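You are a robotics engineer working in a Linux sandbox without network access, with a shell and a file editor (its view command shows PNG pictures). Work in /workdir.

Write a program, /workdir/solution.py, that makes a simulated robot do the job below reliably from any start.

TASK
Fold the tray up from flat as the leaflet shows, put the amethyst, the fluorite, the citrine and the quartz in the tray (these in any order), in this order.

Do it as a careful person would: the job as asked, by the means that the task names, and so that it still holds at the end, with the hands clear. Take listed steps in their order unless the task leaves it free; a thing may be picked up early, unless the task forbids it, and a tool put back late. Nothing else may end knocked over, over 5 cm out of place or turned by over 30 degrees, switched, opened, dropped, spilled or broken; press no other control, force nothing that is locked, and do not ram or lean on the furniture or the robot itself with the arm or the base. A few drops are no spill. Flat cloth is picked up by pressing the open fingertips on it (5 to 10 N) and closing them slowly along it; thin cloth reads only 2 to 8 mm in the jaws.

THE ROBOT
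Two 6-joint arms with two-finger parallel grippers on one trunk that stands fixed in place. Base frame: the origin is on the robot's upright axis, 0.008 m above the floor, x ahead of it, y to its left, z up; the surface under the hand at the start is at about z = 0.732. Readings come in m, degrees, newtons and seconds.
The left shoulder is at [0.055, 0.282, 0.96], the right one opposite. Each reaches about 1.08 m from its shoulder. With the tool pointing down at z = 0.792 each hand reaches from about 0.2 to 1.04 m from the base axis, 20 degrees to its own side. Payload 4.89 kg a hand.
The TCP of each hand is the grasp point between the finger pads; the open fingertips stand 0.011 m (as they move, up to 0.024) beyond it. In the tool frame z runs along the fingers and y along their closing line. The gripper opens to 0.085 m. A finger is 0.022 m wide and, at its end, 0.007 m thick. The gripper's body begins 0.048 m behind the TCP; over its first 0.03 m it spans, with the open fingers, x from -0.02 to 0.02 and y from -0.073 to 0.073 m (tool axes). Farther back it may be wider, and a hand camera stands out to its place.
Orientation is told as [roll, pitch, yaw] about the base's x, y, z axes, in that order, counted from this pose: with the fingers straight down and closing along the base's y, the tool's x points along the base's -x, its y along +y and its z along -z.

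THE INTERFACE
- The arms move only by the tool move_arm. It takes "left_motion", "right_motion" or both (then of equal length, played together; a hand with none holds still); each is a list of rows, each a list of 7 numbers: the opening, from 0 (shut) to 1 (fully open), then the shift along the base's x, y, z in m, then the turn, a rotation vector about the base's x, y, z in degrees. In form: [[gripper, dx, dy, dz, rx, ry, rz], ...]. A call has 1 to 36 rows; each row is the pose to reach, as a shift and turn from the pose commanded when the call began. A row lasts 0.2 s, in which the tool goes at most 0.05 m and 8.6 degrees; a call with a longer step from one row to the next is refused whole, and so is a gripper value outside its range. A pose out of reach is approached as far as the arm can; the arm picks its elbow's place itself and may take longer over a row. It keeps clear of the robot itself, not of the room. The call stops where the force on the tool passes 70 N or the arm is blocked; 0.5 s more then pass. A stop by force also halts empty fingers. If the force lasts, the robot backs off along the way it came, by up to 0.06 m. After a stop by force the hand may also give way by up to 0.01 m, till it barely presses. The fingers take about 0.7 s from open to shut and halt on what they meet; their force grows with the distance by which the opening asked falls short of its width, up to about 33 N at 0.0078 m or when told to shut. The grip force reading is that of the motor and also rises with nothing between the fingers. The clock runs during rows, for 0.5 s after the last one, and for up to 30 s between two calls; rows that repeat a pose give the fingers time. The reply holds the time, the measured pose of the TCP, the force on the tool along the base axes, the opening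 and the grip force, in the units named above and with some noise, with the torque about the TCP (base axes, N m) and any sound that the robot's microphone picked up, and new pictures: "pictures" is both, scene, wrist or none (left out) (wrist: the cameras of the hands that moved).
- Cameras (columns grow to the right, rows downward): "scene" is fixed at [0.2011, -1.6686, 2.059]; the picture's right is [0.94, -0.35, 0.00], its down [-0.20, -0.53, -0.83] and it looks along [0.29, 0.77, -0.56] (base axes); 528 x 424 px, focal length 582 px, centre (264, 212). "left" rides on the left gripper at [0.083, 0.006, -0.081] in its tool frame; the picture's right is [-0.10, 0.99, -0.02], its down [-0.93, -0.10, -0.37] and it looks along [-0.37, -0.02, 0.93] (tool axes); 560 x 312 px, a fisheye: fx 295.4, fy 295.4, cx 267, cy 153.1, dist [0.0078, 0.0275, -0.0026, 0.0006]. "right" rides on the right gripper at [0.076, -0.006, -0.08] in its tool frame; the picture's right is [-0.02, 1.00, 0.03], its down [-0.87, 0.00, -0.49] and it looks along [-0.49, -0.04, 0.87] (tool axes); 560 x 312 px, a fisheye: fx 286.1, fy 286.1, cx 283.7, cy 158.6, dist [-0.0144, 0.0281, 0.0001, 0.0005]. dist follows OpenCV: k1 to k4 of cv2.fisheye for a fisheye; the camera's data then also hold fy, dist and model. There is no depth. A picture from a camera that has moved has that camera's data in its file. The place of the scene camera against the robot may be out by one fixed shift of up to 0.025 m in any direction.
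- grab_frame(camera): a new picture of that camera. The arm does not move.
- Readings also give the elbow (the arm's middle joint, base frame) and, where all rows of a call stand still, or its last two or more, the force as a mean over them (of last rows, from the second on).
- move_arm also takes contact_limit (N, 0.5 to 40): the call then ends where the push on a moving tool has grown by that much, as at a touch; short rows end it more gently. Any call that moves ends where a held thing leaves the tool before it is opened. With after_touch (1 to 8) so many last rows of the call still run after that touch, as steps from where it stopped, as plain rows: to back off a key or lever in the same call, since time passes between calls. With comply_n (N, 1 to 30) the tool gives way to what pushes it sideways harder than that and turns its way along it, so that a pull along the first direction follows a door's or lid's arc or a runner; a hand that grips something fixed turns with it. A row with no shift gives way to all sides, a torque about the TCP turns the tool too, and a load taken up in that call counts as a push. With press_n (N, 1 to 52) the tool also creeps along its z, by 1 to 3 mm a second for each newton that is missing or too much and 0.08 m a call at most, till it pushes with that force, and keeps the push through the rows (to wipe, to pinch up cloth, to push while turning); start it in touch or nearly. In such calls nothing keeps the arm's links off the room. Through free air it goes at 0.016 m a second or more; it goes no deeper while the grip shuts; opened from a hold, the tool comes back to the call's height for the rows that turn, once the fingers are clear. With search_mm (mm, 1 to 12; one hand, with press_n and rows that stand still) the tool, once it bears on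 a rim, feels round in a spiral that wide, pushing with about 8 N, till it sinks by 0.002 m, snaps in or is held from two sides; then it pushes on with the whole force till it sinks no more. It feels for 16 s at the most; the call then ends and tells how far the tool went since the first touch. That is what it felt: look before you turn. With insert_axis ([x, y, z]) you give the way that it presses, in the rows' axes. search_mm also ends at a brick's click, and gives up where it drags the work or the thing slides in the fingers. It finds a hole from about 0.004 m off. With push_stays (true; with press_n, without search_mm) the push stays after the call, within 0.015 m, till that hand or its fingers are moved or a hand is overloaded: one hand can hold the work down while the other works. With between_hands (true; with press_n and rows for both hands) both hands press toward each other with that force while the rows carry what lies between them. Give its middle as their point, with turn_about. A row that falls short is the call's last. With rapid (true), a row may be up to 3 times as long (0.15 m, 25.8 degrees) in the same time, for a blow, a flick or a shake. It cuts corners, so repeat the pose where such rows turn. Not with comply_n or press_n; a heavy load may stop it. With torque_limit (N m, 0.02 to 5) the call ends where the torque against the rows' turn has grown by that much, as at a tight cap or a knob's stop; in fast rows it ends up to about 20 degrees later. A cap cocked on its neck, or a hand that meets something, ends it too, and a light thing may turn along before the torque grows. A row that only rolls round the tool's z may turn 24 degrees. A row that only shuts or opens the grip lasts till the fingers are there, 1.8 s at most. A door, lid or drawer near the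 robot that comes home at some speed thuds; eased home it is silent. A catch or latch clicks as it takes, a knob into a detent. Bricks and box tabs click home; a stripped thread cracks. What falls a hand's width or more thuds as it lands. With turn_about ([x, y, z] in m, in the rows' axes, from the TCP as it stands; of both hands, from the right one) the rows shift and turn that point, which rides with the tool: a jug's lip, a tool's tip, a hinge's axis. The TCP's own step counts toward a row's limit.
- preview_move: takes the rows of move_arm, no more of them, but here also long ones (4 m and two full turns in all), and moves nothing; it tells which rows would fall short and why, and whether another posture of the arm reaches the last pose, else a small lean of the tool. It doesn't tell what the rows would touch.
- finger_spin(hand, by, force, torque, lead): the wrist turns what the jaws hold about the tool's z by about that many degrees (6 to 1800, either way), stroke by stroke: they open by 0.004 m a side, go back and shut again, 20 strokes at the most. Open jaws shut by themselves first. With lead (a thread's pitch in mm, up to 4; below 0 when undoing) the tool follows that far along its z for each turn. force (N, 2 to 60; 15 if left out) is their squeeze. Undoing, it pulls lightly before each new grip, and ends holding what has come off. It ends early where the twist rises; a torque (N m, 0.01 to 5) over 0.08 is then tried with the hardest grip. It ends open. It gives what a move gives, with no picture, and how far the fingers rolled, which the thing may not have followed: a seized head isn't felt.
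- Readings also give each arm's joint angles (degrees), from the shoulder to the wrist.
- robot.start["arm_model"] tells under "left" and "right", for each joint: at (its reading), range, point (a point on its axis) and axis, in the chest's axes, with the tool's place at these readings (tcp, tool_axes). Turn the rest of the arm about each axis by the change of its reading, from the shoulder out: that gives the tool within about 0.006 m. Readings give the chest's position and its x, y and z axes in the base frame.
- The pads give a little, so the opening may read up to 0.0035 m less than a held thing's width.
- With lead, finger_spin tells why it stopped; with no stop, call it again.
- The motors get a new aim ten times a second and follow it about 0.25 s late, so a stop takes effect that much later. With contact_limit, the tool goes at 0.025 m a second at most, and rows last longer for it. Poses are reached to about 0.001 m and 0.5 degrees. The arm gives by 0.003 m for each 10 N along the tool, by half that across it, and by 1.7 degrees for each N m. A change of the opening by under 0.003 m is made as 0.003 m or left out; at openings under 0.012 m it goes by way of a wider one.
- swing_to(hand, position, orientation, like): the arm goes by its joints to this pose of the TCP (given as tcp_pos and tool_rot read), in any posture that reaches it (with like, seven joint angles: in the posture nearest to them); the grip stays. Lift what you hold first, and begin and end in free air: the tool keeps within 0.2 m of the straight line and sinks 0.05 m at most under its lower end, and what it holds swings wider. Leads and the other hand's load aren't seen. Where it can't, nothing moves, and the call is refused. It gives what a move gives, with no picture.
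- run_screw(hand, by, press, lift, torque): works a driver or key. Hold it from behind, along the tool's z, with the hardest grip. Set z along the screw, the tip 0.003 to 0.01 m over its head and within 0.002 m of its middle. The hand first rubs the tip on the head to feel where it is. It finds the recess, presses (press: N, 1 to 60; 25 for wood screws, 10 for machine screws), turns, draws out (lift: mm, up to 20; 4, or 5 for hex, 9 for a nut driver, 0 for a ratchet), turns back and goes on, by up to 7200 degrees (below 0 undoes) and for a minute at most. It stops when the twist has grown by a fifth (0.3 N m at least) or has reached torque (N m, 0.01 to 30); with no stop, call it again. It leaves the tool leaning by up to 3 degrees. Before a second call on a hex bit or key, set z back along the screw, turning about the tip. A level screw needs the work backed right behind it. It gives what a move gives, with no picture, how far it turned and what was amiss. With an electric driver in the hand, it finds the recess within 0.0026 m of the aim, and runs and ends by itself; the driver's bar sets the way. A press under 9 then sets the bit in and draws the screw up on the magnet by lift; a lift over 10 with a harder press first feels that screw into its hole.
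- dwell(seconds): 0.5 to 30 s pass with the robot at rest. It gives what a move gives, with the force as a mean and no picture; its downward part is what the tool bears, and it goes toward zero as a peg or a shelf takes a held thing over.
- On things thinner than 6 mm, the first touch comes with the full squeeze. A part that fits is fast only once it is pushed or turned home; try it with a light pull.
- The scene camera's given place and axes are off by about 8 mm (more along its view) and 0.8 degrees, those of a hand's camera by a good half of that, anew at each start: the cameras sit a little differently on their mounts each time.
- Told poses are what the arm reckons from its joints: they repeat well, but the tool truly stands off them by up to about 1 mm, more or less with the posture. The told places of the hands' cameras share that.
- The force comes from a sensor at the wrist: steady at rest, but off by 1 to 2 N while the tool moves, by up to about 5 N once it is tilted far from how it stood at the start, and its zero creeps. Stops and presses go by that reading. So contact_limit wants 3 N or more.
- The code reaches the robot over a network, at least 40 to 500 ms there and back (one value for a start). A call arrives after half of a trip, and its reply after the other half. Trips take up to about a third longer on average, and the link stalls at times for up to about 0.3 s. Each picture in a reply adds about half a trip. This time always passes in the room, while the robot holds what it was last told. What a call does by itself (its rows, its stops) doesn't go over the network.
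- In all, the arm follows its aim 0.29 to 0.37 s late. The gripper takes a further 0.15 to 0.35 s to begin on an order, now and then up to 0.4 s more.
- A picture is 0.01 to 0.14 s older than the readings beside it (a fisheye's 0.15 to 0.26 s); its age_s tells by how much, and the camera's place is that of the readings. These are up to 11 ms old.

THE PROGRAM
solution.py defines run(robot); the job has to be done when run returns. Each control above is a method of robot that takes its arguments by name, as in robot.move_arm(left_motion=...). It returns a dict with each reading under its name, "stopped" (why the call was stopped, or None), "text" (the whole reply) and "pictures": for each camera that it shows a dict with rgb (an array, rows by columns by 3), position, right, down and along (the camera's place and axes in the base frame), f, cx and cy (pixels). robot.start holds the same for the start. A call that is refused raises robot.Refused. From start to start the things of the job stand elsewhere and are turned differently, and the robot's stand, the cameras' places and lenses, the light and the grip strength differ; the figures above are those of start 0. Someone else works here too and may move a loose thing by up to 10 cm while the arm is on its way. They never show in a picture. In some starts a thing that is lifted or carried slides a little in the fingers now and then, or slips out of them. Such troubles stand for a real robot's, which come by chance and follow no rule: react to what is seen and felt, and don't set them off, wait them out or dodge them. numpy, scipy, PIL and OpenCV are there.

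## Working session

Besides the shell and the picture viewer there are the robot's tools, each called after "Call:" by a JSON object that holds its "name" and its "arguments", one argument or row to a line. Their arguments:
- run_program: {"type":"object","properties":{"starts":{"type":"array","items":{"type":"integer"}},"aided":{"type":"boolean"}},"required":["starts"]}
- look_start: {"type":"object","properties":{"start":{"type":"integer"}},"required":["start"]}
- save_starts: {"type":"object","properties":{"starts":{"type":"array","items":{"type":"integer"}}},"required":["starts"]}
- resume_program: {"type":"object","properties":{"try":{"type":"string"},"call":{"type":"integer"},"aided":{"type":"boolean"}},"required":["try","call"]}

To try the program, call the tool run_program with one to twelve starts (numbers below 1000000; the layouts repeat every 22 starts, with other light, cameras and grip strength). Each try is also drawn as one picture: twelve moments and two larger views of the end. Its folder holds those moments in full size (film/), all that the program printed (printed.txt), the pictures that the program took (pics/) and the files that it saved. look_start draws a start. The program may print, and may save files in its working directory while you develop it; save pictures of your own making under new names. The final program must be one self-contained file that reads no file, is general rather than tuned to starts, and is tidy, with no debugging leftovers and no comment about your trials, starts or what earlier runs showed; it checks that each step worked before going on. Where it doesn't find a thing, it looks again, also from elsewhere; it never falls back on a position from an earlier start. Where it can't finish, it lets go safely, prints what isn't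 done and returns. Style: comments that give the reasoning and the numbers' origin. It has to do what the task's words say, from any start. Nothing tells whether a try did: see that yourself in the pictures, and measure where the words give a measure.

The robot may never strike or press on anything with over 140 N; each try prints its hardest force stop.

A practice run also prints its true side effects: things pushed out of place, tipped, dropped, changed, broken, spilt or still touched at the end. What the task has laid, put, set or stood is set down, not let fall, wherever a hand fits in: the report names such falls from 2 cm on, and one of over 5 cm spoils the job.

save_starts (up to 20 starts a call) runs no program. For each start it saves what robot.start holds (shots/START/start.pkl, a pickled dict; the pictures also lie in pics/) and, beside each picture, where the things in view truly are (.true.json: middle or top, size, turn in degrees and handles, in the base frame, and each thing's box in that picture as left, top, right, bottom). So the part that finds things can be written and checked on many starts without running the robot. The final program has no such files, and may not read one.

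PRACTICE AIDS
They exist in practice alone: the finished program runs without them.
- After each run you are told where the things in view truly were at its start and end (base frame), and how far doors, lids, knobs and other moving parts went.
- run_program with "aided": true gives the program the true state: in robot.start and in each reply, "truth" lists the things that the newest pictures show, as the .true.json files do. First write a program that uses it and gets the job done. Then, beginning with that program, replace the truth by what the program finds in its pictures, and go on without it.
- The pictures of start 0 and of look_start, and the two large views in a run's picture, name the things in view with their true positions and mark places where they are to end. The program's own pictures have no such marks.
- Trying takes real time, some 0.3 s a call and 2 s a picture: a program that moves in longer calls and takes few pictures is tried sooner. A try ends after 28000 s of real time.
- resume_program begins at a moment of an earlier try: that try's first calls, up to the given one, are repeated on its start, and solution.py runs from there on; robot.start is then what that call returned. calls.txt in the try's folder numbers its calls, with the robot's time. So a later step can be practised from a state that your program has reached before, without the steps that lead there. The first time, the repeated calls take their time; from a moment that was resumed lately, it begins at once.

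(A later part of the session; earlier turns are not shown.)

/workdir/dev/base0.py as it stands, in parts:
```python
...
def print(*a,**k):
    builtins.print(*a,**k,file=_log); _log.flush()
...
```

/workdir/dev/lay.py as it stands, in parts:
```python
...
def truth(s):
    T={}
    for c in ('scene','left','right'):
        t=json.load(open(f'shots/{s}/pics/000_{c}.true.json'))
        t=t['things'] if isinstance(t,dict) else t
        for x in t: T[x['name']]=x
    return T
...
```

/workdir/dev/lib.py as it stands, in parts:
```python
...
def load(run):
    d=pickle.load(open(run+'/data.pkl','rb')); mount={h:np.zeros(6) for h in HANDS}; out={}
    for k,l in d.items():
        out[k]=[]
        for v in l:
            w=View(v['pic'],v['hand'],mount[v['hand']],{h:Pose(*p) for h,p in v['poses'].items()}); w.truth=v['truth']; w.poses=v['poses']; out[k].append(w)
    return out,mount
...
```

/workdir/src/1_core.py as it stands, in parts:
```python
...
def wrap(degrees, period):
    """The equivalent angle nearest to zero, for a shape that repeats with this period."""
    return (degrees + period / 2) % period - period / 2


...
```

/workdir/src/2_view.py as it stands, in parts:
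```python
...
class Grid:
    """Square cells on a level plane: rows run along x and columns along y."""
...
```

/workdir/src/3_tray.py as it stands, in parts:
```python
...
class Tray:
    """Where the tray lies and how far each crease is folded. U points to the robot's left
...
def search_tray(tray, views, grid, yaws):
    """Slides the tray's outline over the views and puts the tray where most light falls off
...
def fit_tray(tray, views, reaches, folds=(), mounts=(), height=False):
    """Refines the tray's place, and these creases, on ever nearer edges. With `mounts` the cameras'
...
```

Call:
{"name": "run_program", "arguments": {
  "starts": [122,123,124,125,126,127,128,129,130,131],
  "aided": true
}}

```text
start 122: the program ran to its end; ended at 55 s after 33 calls; force stops 0; side effects: none; picture: runs/024_start122/film.png
truly, at the start (base frame, m): tray middle [0.793, -0.107, 0.748], turned 43.0 degrees; amethyst middle [0.813, 0.155, 0.768], turned -78.0 degrees; tray inside top [0.79, -0.104, 0.749], turned 43.0 degrees; fluorite middle [0.738, 0.294, 0.768], turned 22.0 degrees; citrine middle [0.643, -0.332, 0.767], turned 88.0 degrees; quartz middle [0.746, -0.334, 0.768], turned -32.0 degrees; tray left inner wall middle [0.659, -0.23, 0.748], turned to 0.0 degrees (shut 90.0, open 0.0); tray left wall top middle [0.679, -0.212, 0.748], turned to 0.0 degrees (shut 90.0, open 0.0); tray left outer wall middle [0.699, -0.193, 0.748], turned to 0.0 degrees (shut 90.0, open 0.0); tray left front ear middle [0.759, -0.263, 0.748], turned to 0.0 degrees (shut 90.0, open 0.0); tray left back ear middle [0.635, -0.128, 0.748], turned to 0.0 degrees (shut 90.0, open 0.0); tray front wall middle [0.856, -0.176, 0.748], turned to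 0.0 degrees (shut 90.0, open 0.0); tray back wall middle [0.73, -0.039, 0.748], turned to 0.0 degrees (shut 90.0, open 0.0); tray right outer wall middle [0.887, -0.021, 0.748], turned to 0.0 degrees (shut 90.0, open 0.0)
truly, at the end (base frame, m): tray middle [0.793, -0.107, 0.748], turned 43.0 degrees; amethyst middle [0.813, 0.155, 0.768], turned -78.0 degrees; tray inside top [0.79, -0.104, 0.749], turned 43.0 degrees; fluorite middle [0.738, 0.294, 0.768], turned 22.0 degrees; citrine middle [0.643, -0.332, 0.767], turned 88.0 degrees; quartz middle [0.746, -0.334, 0.768], turned -32.0 degrees; mounted finch middle [0.727, 0.476, 0.823], turned 24.0 degrees; tray left inner wall middle [0.659, -0.23, 0.748], turned to 0.0 degrees (shut 90.0, open 0.0); tray left front ear middle [0.759, -0.263, 0.748], turned to 0.0 degrees (shut 90.0, open 0.0); tray left wall top middle [0.679, -0.212, 0.748], turned to 0.0 degrees (shut 90.0, open 0.0); tray left outer wall middle [0.699, -0.193, 0.748], turned to 0.0 degrees (shut 90.0, open 0.0)
truly, parts that move: tray left inner wall turns from 90 (shut) to 0 (open) degrees: 0 at the start, 0 to 0 on the way, 0 at the end; tray left wall top turns from 90 (shut) to 0 (open) degrees: 0 at the start, 0 to 0 on the way, 0 at the end; tray left outer wall turns from 90 (shut) to 0 (open) degrees: 0 at the start, 0 to 0 on the way, 0 at the end; tray left front ear turns from 90 (shut) to 0 (open) degrees: 0 at the start, 0 to 0 on the way, 0 at the end; tray left back ear turns from 90 (shut) to 0 (open) degrees: 0 at the start, 0 to 0 on the way, 0 at the end; tray front wall turns from 90 (shut) to 0 (open) degrees: 0 at the start, 0 to 0 on the way, 0 at the end; tray back wall turns from 90 (shut) to 0 (open) degrees: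 0 at the start, 0 to 0 on the way, 0 at the end; tray right outer wall turns from 90 (shut) to 0 (open) degrees: 0 at the start, 0 to 0 on the way, 0 at the end

start 123: the program ran to its end; ended at 55 s after 33 calls; force stops 0; side effects: none; picture: runs/024_start123/film.png
truly, at the start (base frame, m): tray middle [0.698, -0.088, 0.747], turned 179.0 degrees; amethyst middle [0.672, 0.14, 0.768], turned 38.0 degrees; tray inside top [0.698, -0.092, 0.748], turned 179.0 degrees; fluorite middle [0.694, 0.306, 0.767], turned -26.0 degrees; citrine middle [0.705, -0.348, 0.766], turned 102.0 degrees; quartz middle [0.947, -0.407, 0.766], turned -71.0 degrees; tray right front ear middle [0.57, 0.007, 0.747], turned to 0.0 degrees (shut 90.0, open 0.0); tray front wall middle [0.701, 0.005, 0.747], turned to 0.0 degrees (shut 90.0, open 0.0); tray right wall top middle [0.543, -0.084, 0.747], turned to 0.0 degrees (shut 90.0, open 0.0); tray back wall middle [0.696, -0.181, 0.747], turned to 0.0 degrees (shut 90.0, open 0.0); tray right outer wall middle [0.571, -0.085, 0.747], turned to -0.0 degrees (shut 90.0, open 0.0); tray right inner wall middle [0.517, -0.084, 0.747], turned to 0.0 degrees (shut 90.0, open 0.0); tray left back ear middle [0.826, -0.183, 0.747], turned to 0.0 degrees (shut 90.0, open 0.0); tray right back ear middle [0.566, -0.177, 0.747], turned to 0.0 degrees (shut 90.0, open 0.0); tray left outer wall middle [0.826, -0.091, 0.747], turned to 0.0 degrees (shut 90.0, open 0.0); tray left front ear middle [0.831, 0.001, 0.747], turned to 0.0 degrees (shut 90.0, open 0.0)
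truly, at the end (base frame, m): tray middle [0.698, -0.088, 0.747], turned 179.0 degrees; amethyst middle [0.672, 0.14, 0.768], turned 38.0 degrees; tray inside top [0.698, -0.092, 0.748], turned 179.0 degrees; fluorite middle [0.694, 0.306, 0.767], turned -26.0 degrees; citrine middle [0.705, -0.348, 0.766], turned 102.0 degrees; quartz middle [0.947, -0.407, 0.766], turned -71.0 degrees; specimen jar middle [0.782, 0.5, 0.817], turned -79.0 degrees; tray right back ear middle [0.566, -0.177, 0.747], turned to 0.0 degrees (shut 90.0, open 0.0); tray back wall middle [0.696, -0.181, 0.747], turned to 0.0 degrees (shut 90.0, open 0.0)
truly, parts that move: tray right front ear turns from 90 (shut) to 0 (open) degrees: 0 at the start, 0 to 0 on the way, 0 at the end; tray front wall turns from 90 (shut) to 0 (open) degrees: 0 at the start, 0 to 0 on the way, 0 at the end; tray right wall top turns from 90 (shut) to 0 (open) degrees: 0 at the start, 0 to 0 on the way, 0 at the end; tray back wall turns from 90 (shut) to 0 (open) degrees: 0 at the start, 0 to 0 on the way, 0 at the end; tray right outer wall turns from 90 (shut) to 0 (open) degrees: -0 at the start, -0 to -0 on the way, -0 at the end; tray right inner wall turns from 90 (shut) to 0 (open) degrees: 0 at the start, 0 to 0 on the way, 0 at the end; tray left back ear turns from 90 (shut) to 0 (open) degrees: 0 at the start, 0 to 0 on the way, 0 at the end; tray right back ear turns from 90 (shut) to 0 (open) degrees: 0 at the start, 0 to 0 on the way, 0 at the end

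start 124: the program ran to its end; ended at 57 s after 33 calls; force stops 0; side effects: none; picture: runs/024_start124/film.png
truly, at the start (base frame, m): tray middle [0.752, -0.058, 0.737], turned 33.0 degrees; amethyst middle [0.799, 0.242, 0.757], turned -163.0 degrees; tray inside top [0.75, -0.055, 0.738], turned 33.0 degrees; fluorite middle [0.715, 0.155, 0.756], turned 110.0 degrees; citrine middle [0.824, -0.319, 0.758], turned 13.0 degrees; quartz middle [0.724, -0.337, 0.755], turned -43.0 degrees; tray left front ear middle [0.691, -0.206, 0.737], turned to 0.0 degrees (shut 90.0, open 0.0); tray left inner wall middle [0.599, -0.156, 0.737], turned to 0.0 degrees (shut 90.0, open 0.0); tray left wall top middle [0.621, -0.142, 0.737], turned to 0.0 degrees (shut 90.0, open 0.0); tray left outer wall middle [0.644, -0.127, 0.737], turned to 0.0 degrees (shut 90.0, open 0.0); tray back wall middle [0.702, 0.02, 0.737], turned to 0.0 degrees (shut 90.0, open 0.0); tray front wall middle [0.802, -0.137, 0.737], turned to 0.0 degrees (shut 90.0, open 0.0); tray right back ear middle [0.812, 0.089, 0.737], turned to 0.0 degrees (shut 90.0, open 0.0); specimen jar middle [1.027, -0.384, 0.803], turned 92.0 degrees; tray left back ear middle [0.593, -0.051, 0.737], turned to 0.0 degrees (shut 90.0, open 0.0)
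truly, at the end (base frame, m): tray middle [0.752, -0.058, 0.737], turned 33.0 degrees; amethyst middle [0.799, 0.242, 0.757], turned -163.0 degrees; tray inside top [0.75, -0.055, 0.738], turned 33.0 degrees; fluorite middle [0.715, 0.155, 0.756], turned 110.0 degrees; citrine middle [0.824, -0.319, 0.758], turned 13.0 degrees; quartz middle [0.724, -0.337, 0.755], turned -43.0 degrees; tray left front ear middle [0.691, -0.206, 0.737], turned to 0.0 degrees (shut 90.0, open 0.0)
truly, parts that move: tray left front ear turns from 90 (shut) to 0 (open) degrees: 0 at the start, 0 to 0 on the way, 0 at the end; tray left inner wall turns from 90 (shut) to 0 (open) degrees: 0 at the start, 0 to 0 on the way, 0 at the end; tray left wall top turns from 90 (shut) to 0 (open) degrees: 0 at the start, 0 to 0 on the way, 0 at the end; tray left outer wall turns from 90 (shut) to 0 (open) degrees: 0 at the start, 0 to 0 on the way, 0 at the end; tray back wall turns from 90 (shut) to 0 (open) degrees: 0 at the start, 0 to 0 on the way, 0 at the end; tray front wall turns from 90 (shut) to 0 (open) degrees: 0 at the start, 0 to 0 on the way, 0 at the end; tray right back ear turns from 90 (shut) to 0 (open) degrees: 0 at the start, 0 to 0 on the way, 0 at the end; tray left back ear turns from 90 (shut) to 0 (open) degrees: 0 at the start, 0 to 0 on the way, 0 at the end

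start 125: the program ran to its end; ended at 56 s after 33 calls; force stops 0; side effects: none; picture: runs/024_start125/film.png
truly, at the start (base frame, m): tray middle [0.681, -0.071, 0.75], turned -106.0 degrees; amethyst middle [0.829, 0.245, 0.772], turned -131.0 degrees; tray inside top [0.685, -0.072, 0.752], turned -106.0 degrees; fluorite middle [0.783, 0.346, 0.772], turned -93.0 degrees; citrine middle [0.785, -0.321, 0.77], turned 104.0 degrees; quartz middle [0.995, -0.296, 0.769], turned 109.0 degrees; tray left front ear middle [0.629, 0.08, 0.75], turned to 0.0 degrees (shut 90.0, open 0.0); tray left inner wall middle [0.731, 0.104, 0.75], turned to 0.0 degrees (shut 90.0, open 0.0); tray left wall top middle [0.724, 0.078, 0.75], turned to 0.0 degrees (shut 90.0, open 0.0); tray left outer wall middle [0.716, 0.052, 0.75], turned to 0.0 degrees (shut 90.0, open 0.0); tray right inner wall middle [0.632, -0.245, 0.75], turned to 0.0 degrees (shut 90.0, open 0.0); tray right wall top middle [0.639, -0.22, 0.75], turned to 0.0 degrees (shut 90.0, open 0.0); tray right back ear middle [0.734, -0.221, 0.75], turned to 0.0 degrees (shut 90.0, open 0.0); tray front wall middle [0.592, -0.045, 0.75], turned to 0.0 degrees (shut 90.0, open 0.0); tray right outer wall middle [0.646, -0.193, 0.75], turned to 0.0 degrees (shut 90.0, open 0.0); tray right front ear middle [0.557, -0.171, 0.75], turned to 0.0 degrees (shut 90.0, open 0.0)
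truly, at the end (base frame, m): tray middle [0.681, -0.071, 0.75], turned -106.0 degrees; amethyst middle [0.829, 0.245, 0.772], turned -131.0 degrees; tray inside top [0.685, -0.072, 0.752], turned -106.0 degrees; fluorite middle [0.783, 0.346, 0.772], turned -93.0 degrees; citrine middle [0.785, -0.321, 0.77], turned 104.0 degrees; quartz middle [0.995, -0.296, 0.769], turned 109.0 degrees; mounted finch middle [0.827, 0.552, 0.826], turned 133.0 degrees; tray right inner wall middle [0.632, -0.245, 0.75], turned to 0.0 degrees (shut 90.0, open 0.0); tray right wall top middle [0.639, -0.22, 0.75], turned to 0.0 degrees (shut 90.0, open 0.0); tray right outer wall middle [0.646, -0.193, 0.75], turned to 0.0 degrees (shut 90.0, open 0.0); tray right back ear middle [0.734, -0.221, 0.75], turned to 0.0 degrees (shut 90.0, open 0.0); tray right front ear middle [0.557, -0.171, 0.75], turned to 0.0 degrees (shut 90.0, open 0.0)
truly, parts that move: tray left front ear turns from 90 (shut) to 0 (open) degrees: 0 at the start, 0 to 0 on the way, 0 at the end; tray left inner wall turns from 90 (shut) to 0 (open) degrees: 0 at the start, 0 to 0 on the way, 0 at the end; tray left wall top turns from 90 (shut) to 0 (open) degrees: 0 at the start, 0 to 0 on the way, 0 at the end; tray left outer wall turns from 90 (shut) to 0 (open) degrees: 0 at the start, 0 to 0 on the way, 0 at the end; tray right inner wall turns from 90 (shut) to 0 (open) degrees: 0 at the start, 0 to 0 on the way, 0 at the end; tray right wall top turns from 90 (shut) to 0 (open) degrees: 0 at the start, 0 to 0 on the way, 0 at the end; tray right back ear turns from 90 (shut) to 0 (open) degrees: 0 at the start, 0 to 0 on the way, 0 at the end; tray front wall turns from 90 (shut) to 0 (open) degrees: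 0 at the start, 0 to 0 on the way, 0 at the end

start 126: the program ran to its end; ended at 62 s after 33 calls; force stops 0; side effects: none; picture: runs/024_start126/film.png
truly, at the start (base frame, m): tray middle [0.761, -0.025, 0.736], turned -137.0 degrees; amethyst middle [0.835, 0.391, 0.754], turned 26.0 degrees; tray inside top [0.763, -0.028, 0.737], turned -137.0 degrees; fluorite middle [0.952, 0.32, 0.755], turned -157.0 degrees; citrine middle [0.717, -0.277, 0.755], turned -50.0 degrees; quartz middle [0.873, -0.348, 0.754], turned 157.0 degrees; tray right back ear middle [0.729, -0.181, 0.736], turned to 0.0 degrees (shut 90.0, open 0.0); tray right inner wall middle [0.628, -0.149, 0.736], turned to 0.0 degrees (shut 90.0, open 0.0); tray right wall top middle [0.648, -0.131, 0.736], turned to 0.0 degrees (shut 90.0, open 0.0); tray right outer wall middle [0.668, -0.112, 0.736], turned to 0.0 degrees (shut 90.0, open 0.0); tray right front ear middle [0.603, -0.047, 0.736], turned to 0.0 degrees (shut 90.0, open 0.0); tray left front ear middle [0.793, 0.131, 0.736], turned to 0.0 degrees (shut 90.0, open 0.0); tray back wall middle [0.825, -0.093, 0.736], turned to 0.0 degrees (shut 90.0, open 0.0); tray front wall middle [0.697, 0.043, 0.736], turned to 0.0 degrees (shut 90.0, open 0.0); tray left outer wall middle [0.854, 0.062, 0.736], turned to 0.0 degrees (shut 90.0, open 0.0); tray left wall top middle [0.874, 0.081, 0.736], turned to 0.0 degrees (shut 90.0, open 0.0)
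truly, at the end (base frame, m): tray middle [0.761, -0.025, 0.736], turned -137.0 degrees; amethyst middle [0.835, 0.391, 0.754], turned 26.0 degrees; tray inside top [0.763, -0.028, 0.737], turned -137.0 degrees; fluorite middle [0.952, 0.32, 0.755], turned -157.0 degrees; citrine middle [0.717, -0.277, 0.755], turned -50.0 degrees; quartz middle [0.873, -0.348, 0.754], turned 157.0 degrees; mounted finch middle [0.775, 0.564, 0.811], turned 168.0 degrees
truly, parts that move: tray right back ear turns from 90 (shut) to 0 (open) degrees: 0 at the start, 0 to 0 on the way, 0 at the end; tray right inner wall turns from 90 (shut) to 0 (open) degrees: 0 at the start, 0 to 0 on the way, 0 at the end; tray right wall top turns from 90 (shut) to 0 (open) degrees: 0 at the start, 0 to 0 on the way, 0 at the end; tray right outer wall turns from 90 (shut) to 0 (open) degrees: 0 at the start, 0 to 0 on the way, 0 at the end; tray right front ear turns from 90 (shut) to 0 (open) degrees: 0 at the start, 0 to 0 on the way, 0 at the end; tray left front ear turns from 90 (shut) to 0 (open) degrees: 0 at the start, 0 to 0 on the way, 0 at the end; tray back wall turns from 90 (shut) to 0 (open) degrees: 0 at the start, 0 to 0 on the way, 0 at the end; tray front wall turns from 90 (shut) to 0 (open) degrees: 0 at the start, 0 to 0 on the way, 0 at the end

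start 127: the program ran to its end; ended at 53 s after 33 calls; force stops 0; side effects: none; picture: runs/024_start127/film.png
truly, at the start (base frame, m): tray middle [0.817, -0.238, 0.739], turned -73.0 degrees; amethyst middle [0.888, 0.301, 0.761], turned 113.0 degrees; tray inside top [0.821, -0.236, 0.741], turned -73.0 degrees; fluorite middle [0.838, 0.144, 0.761], turned -131.0 degrees; citrine middle [0.597, -0.387, 0.76], turned -3.0 degrees; quartz middle [0.739, -0.529, 0.758], turned -27.0 degrees; tray left inner wall middle [0.763, -0.064, 0.739], turned to 0.0 degrees (shut 90.0, open 0.0); tray left front ear middle [0.691, -0.14, 0.739], turned to 0.0 degrees (shut 90.0, open 0.0); tray front wall middle [0.728, -0.265, 0.739], turned to 0.0 degrees (shut 90.0, open 0.0); tray left wall top middle [0.771, -0.09, 0.739], turned to 0.0 degrees (shut 90.0, open 0.0); tray right front ear middle [0.768, -0.389, 0.739], turned to 0.0 degrees (shut 90.0, open 0.0); tray left outer wall middle [0.779, -0.116, 0.739], turned to 0.0 degrees (shut 90.0, open 0.0)
truly, at the end (base frame, m): tray middle [0.817, -0.238, 0.739], turned -73.0 degrees; amethyst middle [0.888, 0.301, 0.761], turned 113.0 degrees; tray inside top [0.821, -0.236, 0.741], turned -73.0 degrees; fluorite middle [0.838, 0.144, 0.761], turned -131.0 degrees; citrine middle [0.597, -0.387, 0.76], turned -3.0 degrees; quartz middle [0.739, -0.529, 0.758], turned -27.0 degrees; tray right front ear middle [0.768, -0.389, 0.739], turned to 0.0 degrees (shut 90.0, open 0.0); tray front wall middle [0.728, -0.265, 0.739], turned to 0.0 degrees (shut 90.0, open 0.0); tray right outer wall middle [0.855, -0.359, 0.739], turned to 0.0 degrees (shut 90.0, open 0.0); tray right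 wall top middle [0.863, -0.385, 0.739], turned to 0.0 degrees (shut 90.0, open 0.0); tray right inner wall middle [0.871, -0.411, 0.739], turned to 0.0 degrees (shut 90.0, open 0.0)
truly, parts that move: tray left inner wall turns from 90 (shut) to 0 (open) degrees: 0 at the start, 0 to 0 on the way, 0 at the end; tray left front ear turns from 90 (shut) to 0 (open) degrees: 0 at the start, 0 to 0 on the way, 0 at the end; tray front wall turns from 90 (shut) to 0 (open) degrees: 0 at the start, 0 to 0 on the way, 0 at the end; tray left wall top turns from 90 (shut) to 0 (open) degrees: 0 at the start, 0 to 0 on the way, 0 at the end; tray right front ear turns from 90 (shut) to 0 (open) degrees: 0 at the start, 0 to 0 on the way, 0 at the end; tray left outer wall turns from 90 (shut) to 0 (open) degrees: 0 at the start, 0 to 0 on the way, 0 at the end; tray right inner wall turns from 90 (shut) to 0 (open) degrees: 0 at the start, 0 to 0 on the way, 0 at the end; tray right wall top turns from 90 (shut) to 0 (open) degrees: 0 at the start, 0 to 0 on the way, 0 at the end

start 128: the program ran to its end; ended at 53 s after 33 calls; force stops 0; side effects: none; picture: runs/024_start128/film.png
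truly, at the start (base frame, m): tray middle [0.847, 0.024, 0.735], turned 62.0 degrees; amethyst middle [0.826, 0.331, 0.757], turned 31.0 degrees; tray inside top [0.843, 0.026, 0.736], turned 62.0 degrees; fluorite middle [0.877, 0.253, 0.754], turned 13.0 degrees; citrine middle [0.767, -0.376, 0.754], turned -156.0 degrees; quartz middle [0.895, -0.271, 0.753], turned 73.0 degrees; tray left inner wall middle [0.76, -0.136, 0.735], turned to 0.0 degrees (shut 90.0, open 0.0); tray left wall top middle [0.773, -0.112, 0.735], turned to 0.0 degrees (shut 90.0, open 0.0); tray left back ear middle [0.704, -0.047, 0.735], turned to 0.0 degrees (shut 90.0, open 0.0); tray left outer wall middle [0.786, -0.088, 0.735], turned to 0.0 degrees (shut 90.0, open 0.0); tray right back ear middle [0.828, 0.182, 0.735], turned to 0.0 degrees (shut 90.0, open 0.0); tray left front ear middle [0.866, -0.135, 0.735], turned to 0.0 degrees (shut 90.0, open 0.0); tray back wall middle [0.765, 0.068, 0.735], turned to 0.0 degrees (shut 90.0, open 0.0); hide paste tub middle [0.874, -0.515, 0.783], turned 161.0 degrees; tray right inner wall middle [0.933, 0.184, 0.735], turned to 0.0 degrees (shut 90.0, open 0.0); tray right wall top middle [0.92, 0.16, 0.735], turned to 0.0 degrees (shut 90.0, open 0.0)
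truly, at the end (base frame, m): tray middle [0.847, 0.024, 0.735], turned 62.0 degrees; amethyst middle [0.826, 0.331, 0.757], turned 31.0 degrees; tray inside top [0.843, 0.026, 0.736], turned 62.0 degrees; fluorite middle [0.877, 0.253, 0.754], turned 13.0 degrees; citrine middle [0.767, -0.376, 0.754], turned -156.0 degrees; quartz middle [0.895, -0.271, 0.753], turned 73.0 degrees; hide paste tub middle [0.874, -0.515, 0.783], turned 161.0 degrees
truly, parts that move: tray left inner wall turns from 90 (shut) to 0 (open) degrees: 0 at the start, 0 to 0 on the way, 0 at the end; tray left wall top turns from 90 (shut) to 0 (open) degrees: 0 at the start, 0 to 0 on the way, 0 at the end; tray left back ear turns from 90 (shut) to 0 (open) degrees: 0 at the start, 0 to 0 on the way, 0 at the end; tray left outer wall turns from 90 (shut) to 0 (open) degrees: 0 at the start, 0 to 0 on the way, 0 at the end; tray right back ear turns from 90 (shut) to 0 (open) degrees: 0 at the start, 0 to 0 on the way, 0 at the end; tray left front ear turns from 90 (shut) to 0 (open) degrees: 0 at the start, 0 to 0 on the way, 0 at the end; tray back wall turns from 90 (shut) to 0 (open) degrees: 0 at the start, 0 to 0 on the way, 0 at the end; tray right inner wall turns from 90 (shut) to 0 (open) degrees: 0 at the start, 0 to 0 on the way, 0 at the end

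start 129: the program ran to its end; ended at 52 s after 33 calls; force stops 0; side effects: none; picture: runs/024_start129/film.png
truly, at the start (base frame, m): tray middle [0.868, 0.035, 0.735], turned -99.0 degrees; amethyst middle [0.84, 0.306, 0.755], turned 60.0 degrees; tray inside top [0.872, 0.035, 0.736], turned -99.0 degrees; fluorite middle [0.707, 0.214, 0.756], turned -11.0 degrees; citrine middle [0.774, -0.267, 0.755], turned -108.0 degrees; quartz middle [0.881, -0.385, 0.755], turned -37.0 degrees; tray left front ear middle [0.799, 0.179, 0.735], turned to 0.0 degrees (shut 90.0, open 0.0); tray front wall middle [0.776, 0.05, 0.735], turned to 0.0 degrees (shut 90.0, open 0.0); tray left outer wall middle [0.889, 0.161, 0.735], turned to 0.0 degrees (shut 90.0, open 0.0); tray left wall top middle [0.893, 0.188, 0.735], turned to 0.0 degrees (shut 90.0, open 0.0); tray right front ear middle [0.757, -0.079, 0.735], turned to 0.0 degrees (shut 90.0, open 0.0); tray left inner wall middle [0.898, 0.215, 0.735], turned to 0.0 degrees (shut 90.0, open 0.0); tray right inner wall middle [0.839, -0.144, 0.735], turned to 0.0 degrees (shut 90.0, open 0.0)
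truly, at the end (base frame, m): tray middle [0.868, 0.035, 0.735], turned -99.0 degrees; amethyst middle [0.84, 0.306, 0.755], turned 60.0 degrees; tray inside top [0.872, 0.035, 0.736], turned -99.0 degrees; fluorite middle [0.707, 0.214, 0.756], turned -11.0 degrees; citrine middle [0.774, -0.267, 0.755], turned -108.0 degrees; quartz middle [0.881, -0.385, 0.755], turned -37.0 degrees; specimen jar middle [0.932, -0.543, 0.805], turned 66.0 degrees
truly, parts that move: tray left front ear turns from 90 (shut) to 0 (open) degrees: 0 at the start, 0 to 0 on the way, 0 at the end; tray front wall turns from 90 (shut) to 0 (open) degrees: 0 at the start, 0 to 0 on the way, 0 at the end; tray left outer wall turns from 90 (shut) to 0 (open) degrees: 0 at the start, 0 to 0 on the way, 0 at the end; tray left wall top turns from 90 (shut) to 0 (open) degrees: 0 at the start, 0 to 0 on the way, 0 at the end; tray right front ear turns from 90 (shut) to 0 (open) degrees: 0 at the start, 0 to 0 on the way, 0 at the end; tray left inner wall turns from 90 (shut) to 0 (open) degrees: 0 at the start, 0 to 0 on the way, 0 at the end; tray right inner wall turns from 90 (shut) to 0 (open) degrees: 0 at the start, 0 to 0 on the way, 0 at the end; tray right wall top turns from 90 (shut) to 0 (open) degrees: 0 at the start, 0 to 0 on the way, 0 at the end

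start 130: the program ran to its end; ended at 54 s after 33 calls; force stops 0; side effects: none; picture: runs/024_start130/film.png
truly, at the start (base frame, m): tray middle [0.723, -0.038, 0.737], turned -112.0 degrees; amethyst middle [0.86, 0.221, 0.756], turned -21.0 degrees; tray inside top [0.727, -0.039, 0.739], turned -112.0 degrees; fluorite middle [0.649, 0.192, 0.758], turned 172.0 degrees; citrine middle [0.924, -0.251, 0.756], turned 100.0 degrees; quartz middle [0.927, -0.102, 0.755], turned 74.0 degrees; tray right inner wall middle [0.656, -0.207, 0.737], turned to 0.0 degrees (shut 90.0, open 0.0); tray right wall top middle [0.666, -0.182, 0.737], turned to 0.0 degrees (shut 90.0, open 0.0); tray right outer wall middle [0.676, -0.156, 0.737], turned to 0.0 degrees (shut 90.0, open 0.0); tray right back ear middle [0.76, -0.193, 0.737], turned to 0.0 degrees (shut 90.0, open 0.0); tray right front ear middle [0.59, -0.125, 0.737], turned to 0.0 degrees (shut 90.0, open 0.0); tray left front ear middle [0.687, 0.117, 0.737], turned to 0.0 degrees (shut 90.0, open 0.0); tray back wall middle [0.81, -0.072, 0.737], turned to 0.0 degrees (shut 90.0, open 0.0); tray front wall middle [0.637, -0.003, 0.737], turned to 0.0 degrees (shut 90.0, open 0.0); tray left inner wall middle [0.791, 0.131, 0.737], turned to 0.0 degrees (shut 90.0, open 0.0); tray left wall top middle [0.781, 0.106, 0.737], turned to 0.0 degrees (shut 90.0, open 0.0)
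truly, at the end (base frame, m): tray middle [0.723, -0.038, 0.737], turned -112.0 degrees; amethyst middle [0.86, 0.221, 0.756], turned -21.0 degrees; tray inside top [0.727, -0.039, 0.739], turned -112.0 degrees; fluorite middle [0.649, 0.192, 0.758], turned 172.0 degrees; citrine middle [0.924, -0.251, 0.756], turned 100.0 degrees; quartz middle [0.927, -0.102, 0.755], turned 74.0 degrees; bark perch log middle [0.927, -0.472, 0.844], turned -9.0 degrees; tray right inner wall middle [0.656, -0.207, 0.737], turned to 0.0 degrees (shut 90.0, open 0.0); tray right wall top middle [0.666, -0.182, 0.737], turned to 0.0 degrees (shut 90.0, open 0.0)
truly, parts that move: tray right inner wall turns from 90 (shut) to 0 (open) degrees: 0 at the start, 0 to 0 on the way, 0 at the end; tray right wall top turns from 90 (shut) to 0 (open) degrees: 0 at the start, 0 to 0 on the way, 0 at the end; tray right outer wall turns from 90 (shut) to 0 (open) degrees: 0 at the start, 0 to 0 on the way, 0 at the end; tray right back ear turns from 90 (shut) to 0 (open) degrees: 0 at the start, 0 to 0 on the way, 0 at the end; tray right front ear turns from 90 (shut) to 0 (open) degrees: 0 at the start, 0 to 0 on the way, 0 at the end; tray left front ear turns from 90 (shut) to 0 (open) degrees: 0 at the start, 0 to 0 on the way, 0 at the end; tray back wall turns from 90 (shut) to 0 (open) degrees: 0 at the start, 0 to 0 on the way, 0 at the end; tray front wall turns from 90 (shut) to 0 (open) degrees: 0 at the start, 0 to 0 on the way, 0 at the end

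start 131: the program ran to its end; ended at 66 s after 33 calls; force stops 0; side effects: none; picture: runs/024_start131/film.png
truly, at the start (base frame, m): tray middle [0.844, 0.007, 0.749], turned 73.0 degrees; amethyst middle [0.739, 0.381, 0.77], turned 48.0 degrees; tray inside top [0.841, 0.008, 0.75], turned 73.0 degrees; fluorite middle [0.895, 0.376, 0.77], turned -58.0 degrees; citrine middle [0.674, -0.128, 0.769], turned 12.0 degrees; quartz middle [0.897, -0.425, 0.768], turned 85.0 degrees; tray left back ear middle [0.718, -0.091, 0.749], turned to 0.0 degrees (shut 90.0, open 0.0); tray left inner wall middle [0.791, -0.167, 0.749], turned to 0.0 degrees (shut 90.0, open 0.0); tray left wall top middle [0.799, -0.141, 0.749], turned to 0.0 degrees (shut 90.0, open 0.0); tray left outer wall middle [0.807, -0.115, 0.749], turned to 0.0 degrees (shut 90.0, open 0.0); tray back wall middle [0.755, 0.034, 0.749], turned to 0.0 degrees (shut 90.0, open 0.0); tray left front ear middle [0.894, -0.145, 0.749], turned to 0.0 degrees (shut 90.0, open 0.0); tray right back ear middle [0.795, 0.158, 0.749], turned to 0.0 degrees (shut 90.0, open 0.0)
truly, at the end (base frame, m): tray middle [0.844, 0.007, 0.749], turned 73.0 degrees; amethyst middle [0.739, 0.381, 0.77], turned 48.0 degrees; tray inside top [0.841, 0.008, 0.75], turned 73.0 degrees; fluorite middle [0.895, 0.376, 0.77], turned -58.0 degrees; citrine middle [0.674, -0.128, 0.769], turned 12.0 degrees; quartz middle [0.897, -0.425, 0.768], turned 85.0 degrees; specimen jar middle [0.843, -0.641, 0.818], turned -135.0 degrees
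truly, parts that move: tray left back ear turns from 90 (shut) to 0 (open) degrees: 0 at the start, 0 to 0 on the way, 0 at the end; tray left inner wall turns from 90 (shut) to 0 (open) degrees: 0 at the start, 0 to 0 on the way, 0 at the end; tray left wall top turns from 90 (shut) to 0 (open) degrees: 0 at the start, 0 to 0 on the way, 0 at the end; tray left outer wall turns from 90 (shut) to 0 (open) degrees: 0 at the start, 0 to 0 on the way, 0 at the end; tray back wall turns from 90 (shut) to 0 (open) degrees: 0 at the start, 0 to 0 on the way, 0 at the end; tray left front ear turns from 90 (shut) to 0 (open) degrees: 0 at the start, 0 to 0 on the way, 0 at the end; tray right back ear turns from 90 (shut) to 0 (open) degrees: 0 at the start, 0 to 0 on the way, 0 at the end; tray right outer wall turns from 90 (shut) to 0 (open) degrees: 0 at the start, 0 to 0 on the way, 0 at the end
```

```bash
cd /workdir && cat > dev/t2.py <<'E'
from lib import *
for run in sorted(glob.glob('/workdir/runs/02[2-4]_*')):
    d,mount=load(run); T=d['calib'][-1].truth['tray']; tray=Tray(0.74)
    search_tray(tray,d['survey'],Grid((0.85,0),(0.45,0.8),0.005),range(0,180,3))
    q0=fit_tray(tray,d['survey'],(0.015,0.01),height=True); e0=(tray.middle+Z*CARD/2-T['centre'])*1e3
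    V=d['survey']+d['calib']; tray.middle[2]=T['centre'][2]-CARD/2
    q=fit_tray(tray,V,(0.015,0.006,0.003),mounts=list(mount.values()))
    print(run[-3:],e0.round(1),f'{np.nanmin(q0):.2f} | {np.nanmin(q):.2f}',((tray.middle-T['centre'])[:2]*1e3).round(1),f"{wrap(tray.yaw-T['yaw'],180):.1f} {tray.scale:.4f}",*[(m*1e3).round(0) for m in mount.values()])
    pickle.dump((tray.middle,tray.yaw,tray.scale,mount),open(run+'/cal.pkl','wb'))
E
python3 dev/t2.py
```

```text
118 [-2.9  2.3 -2.5] 0.97 | 1.00 [0.5 0.1] 0.3 1.0034 [ -1.   1.  -4. -10.  -2.   6.] [-4. -0. -2. -2. -1. -2.]
110 [-4.1 -3.8  2.9] 0.83 | 1.00 [-1.  -0.6] -0.1 1.0014 [ 5. -2.  2. -3. -4.  1.] [ 1.  4.  1. -5. -2.  1.]
111 [-4.8  3.4  0.8] 0.99 | 1.00 [0.1 0.9] -0.2 1.0035 [ 1.  3.  2. -0. -8.  4.] [-7.  1.  2. -3.  2.  6.]
112 [  3.8   2.7 -12.3] 0.91 | 1.00 [0.5 0.2] 0.2 1.0021 [  0.   1. -11.  -1.  -6.  -1.] [ 3.  1. -3.  1.  2. -0.]
113 [-6.6 -0.9 -4. ] 0.96 | 1.00 [-0.1  0.3] 0.1 1.0020 [  5.   3.  -3. -11.  -5.  -4.] [-1.  1. -3. -6.  3. -3.]
114 [-2.8 -1.6  0.8] 1.00 | 1.00 [ 0.4 -0. ] -0.2 1.0032 [ 2. -1.  4. -6. -2.  1.] [-1.  1. -1. -8.  2.  1.]
115 [-7.3 -1.6  8.2] 0.69 | 1.00 [ 0.6 -0.8] -0.3 1.0033 [ 3.  0. -2.  0. -1. 11.] [ 1.  4.  9. -2. -2. -1.]
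116 [-2.4  5.8  0.2] 0.57 | 1.00 [-0.2 -0.2] -0.1 1.0029 [-2.  2.  1. -1. -6. -4.] [-5. -2. -4.  5.  9. -2.]
117 [  8.3  -2.3 -17.6] 0.67 | 1.00 [ 0.3 -0.5] -0.1 1.0033 [-0.  1. -3. -3. -4. -9.] [ -2.  -0. -15.   1.   8.   1.]
119 [-2.5  1.5 -6.1] 0.99 | 1.00 [-0.2  0.1] 0.4 1.0026 [ 1.  0.  0. -3. -8. -9.] [ 1.  2.  0. -2.  0.  3.]
120 [ 3.9  6.1 -0.2] 0.82 | 1.00 [0.3 0.2] -0.2 1.0014 [-6. -2. -3.  5.  0. -1.] [-3.  2. -3.  2. -2.  4.]
121 [-1.6 -2.2  1.2] 1.00 | 1.00 [0.3 0.4] 0.2 1.0026 [ 2.  1.  2. -2.  1.  1.] [ 3.  2.  1.  2. -2. -3.]
122 [-1.3 -6.9 -0.9] 0.99 | 1.00 [-0.7  0.2] -0.4 1.0025 [ 5. -0.  0. -4.  3.  1.] [ 2.  0. -6. -2.  6. -0.]
123 [ 4.1  1.2 -0.1] 0.98 | 1.00 [0.4 1. ] -0.4 1.0023 [ 2. -2.  4.  4. -6. -5.] [-4. -2. -9.  0.  2. -6.]
124 [ 1.6 -1.6 -4.4] 1.00 | 1.00 [-0.4  0.2] -0.4 1.0008 [ 2. -3. -5. -4. -2. -1.] [ 4.  0. -0. -1.  0.  2.]
125 [ 2.9 -0.2 -3.6] 0.99 | 1.00 [-0.4 -0.7] 0.1 1.0011 [-3. -3. -6. -4.  5. -2.] [-1. -5.  1. -1.  5.  2.]
126 [ 2.  -1.4  2.1] 0.99 | 1.00 [ 0.3 -0.9] 0.2 1.0048 [-3.  0.  5. -2.  0.  7.] [ 1. -2.  1.  1. -1. -6.]
127 [-2.6  6.1  3.3] 0.39 | 1.00 [-0.2 -0.2] 0.2 1.0014 [ 1. -0. -8.  3.  3. 11.] [ -2.  -1.   0.  -5. -10.   2.]
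128 [-0.3  0.6 -1.9] 0.82 | 0.99 [-0.   0.2] -0.3 1.0038 [ 1.  4.  7.  1.  1. -8.] [-2.  3. -5.  5. -0. -2.]
129 [ 3.3 -6.5 -2.1] 0.92 | 1.00 [0.7 0.8] -0.3 1.0028 [-0. -1.  5. -2.  1.  3.] [ 5.  0. -1.  1.  6. -3.]
130 [-0.6 -9.2 -9.9] 0.89 | 1.00 [0.2 0.1] 0.1 1.0012 [ 0.  4.  0. -3.  2. -2.] [ 6.  1. -4. -7.  9.  3.]
131 [-0.4  2.9  2.5] 0.57 | 0.98 [ 0.8 -0.1] -0.1 1.0030 [ 4.  2.  7.  1.  3. -8.] [-3.  1. -0.  1. -3. -3.]
```

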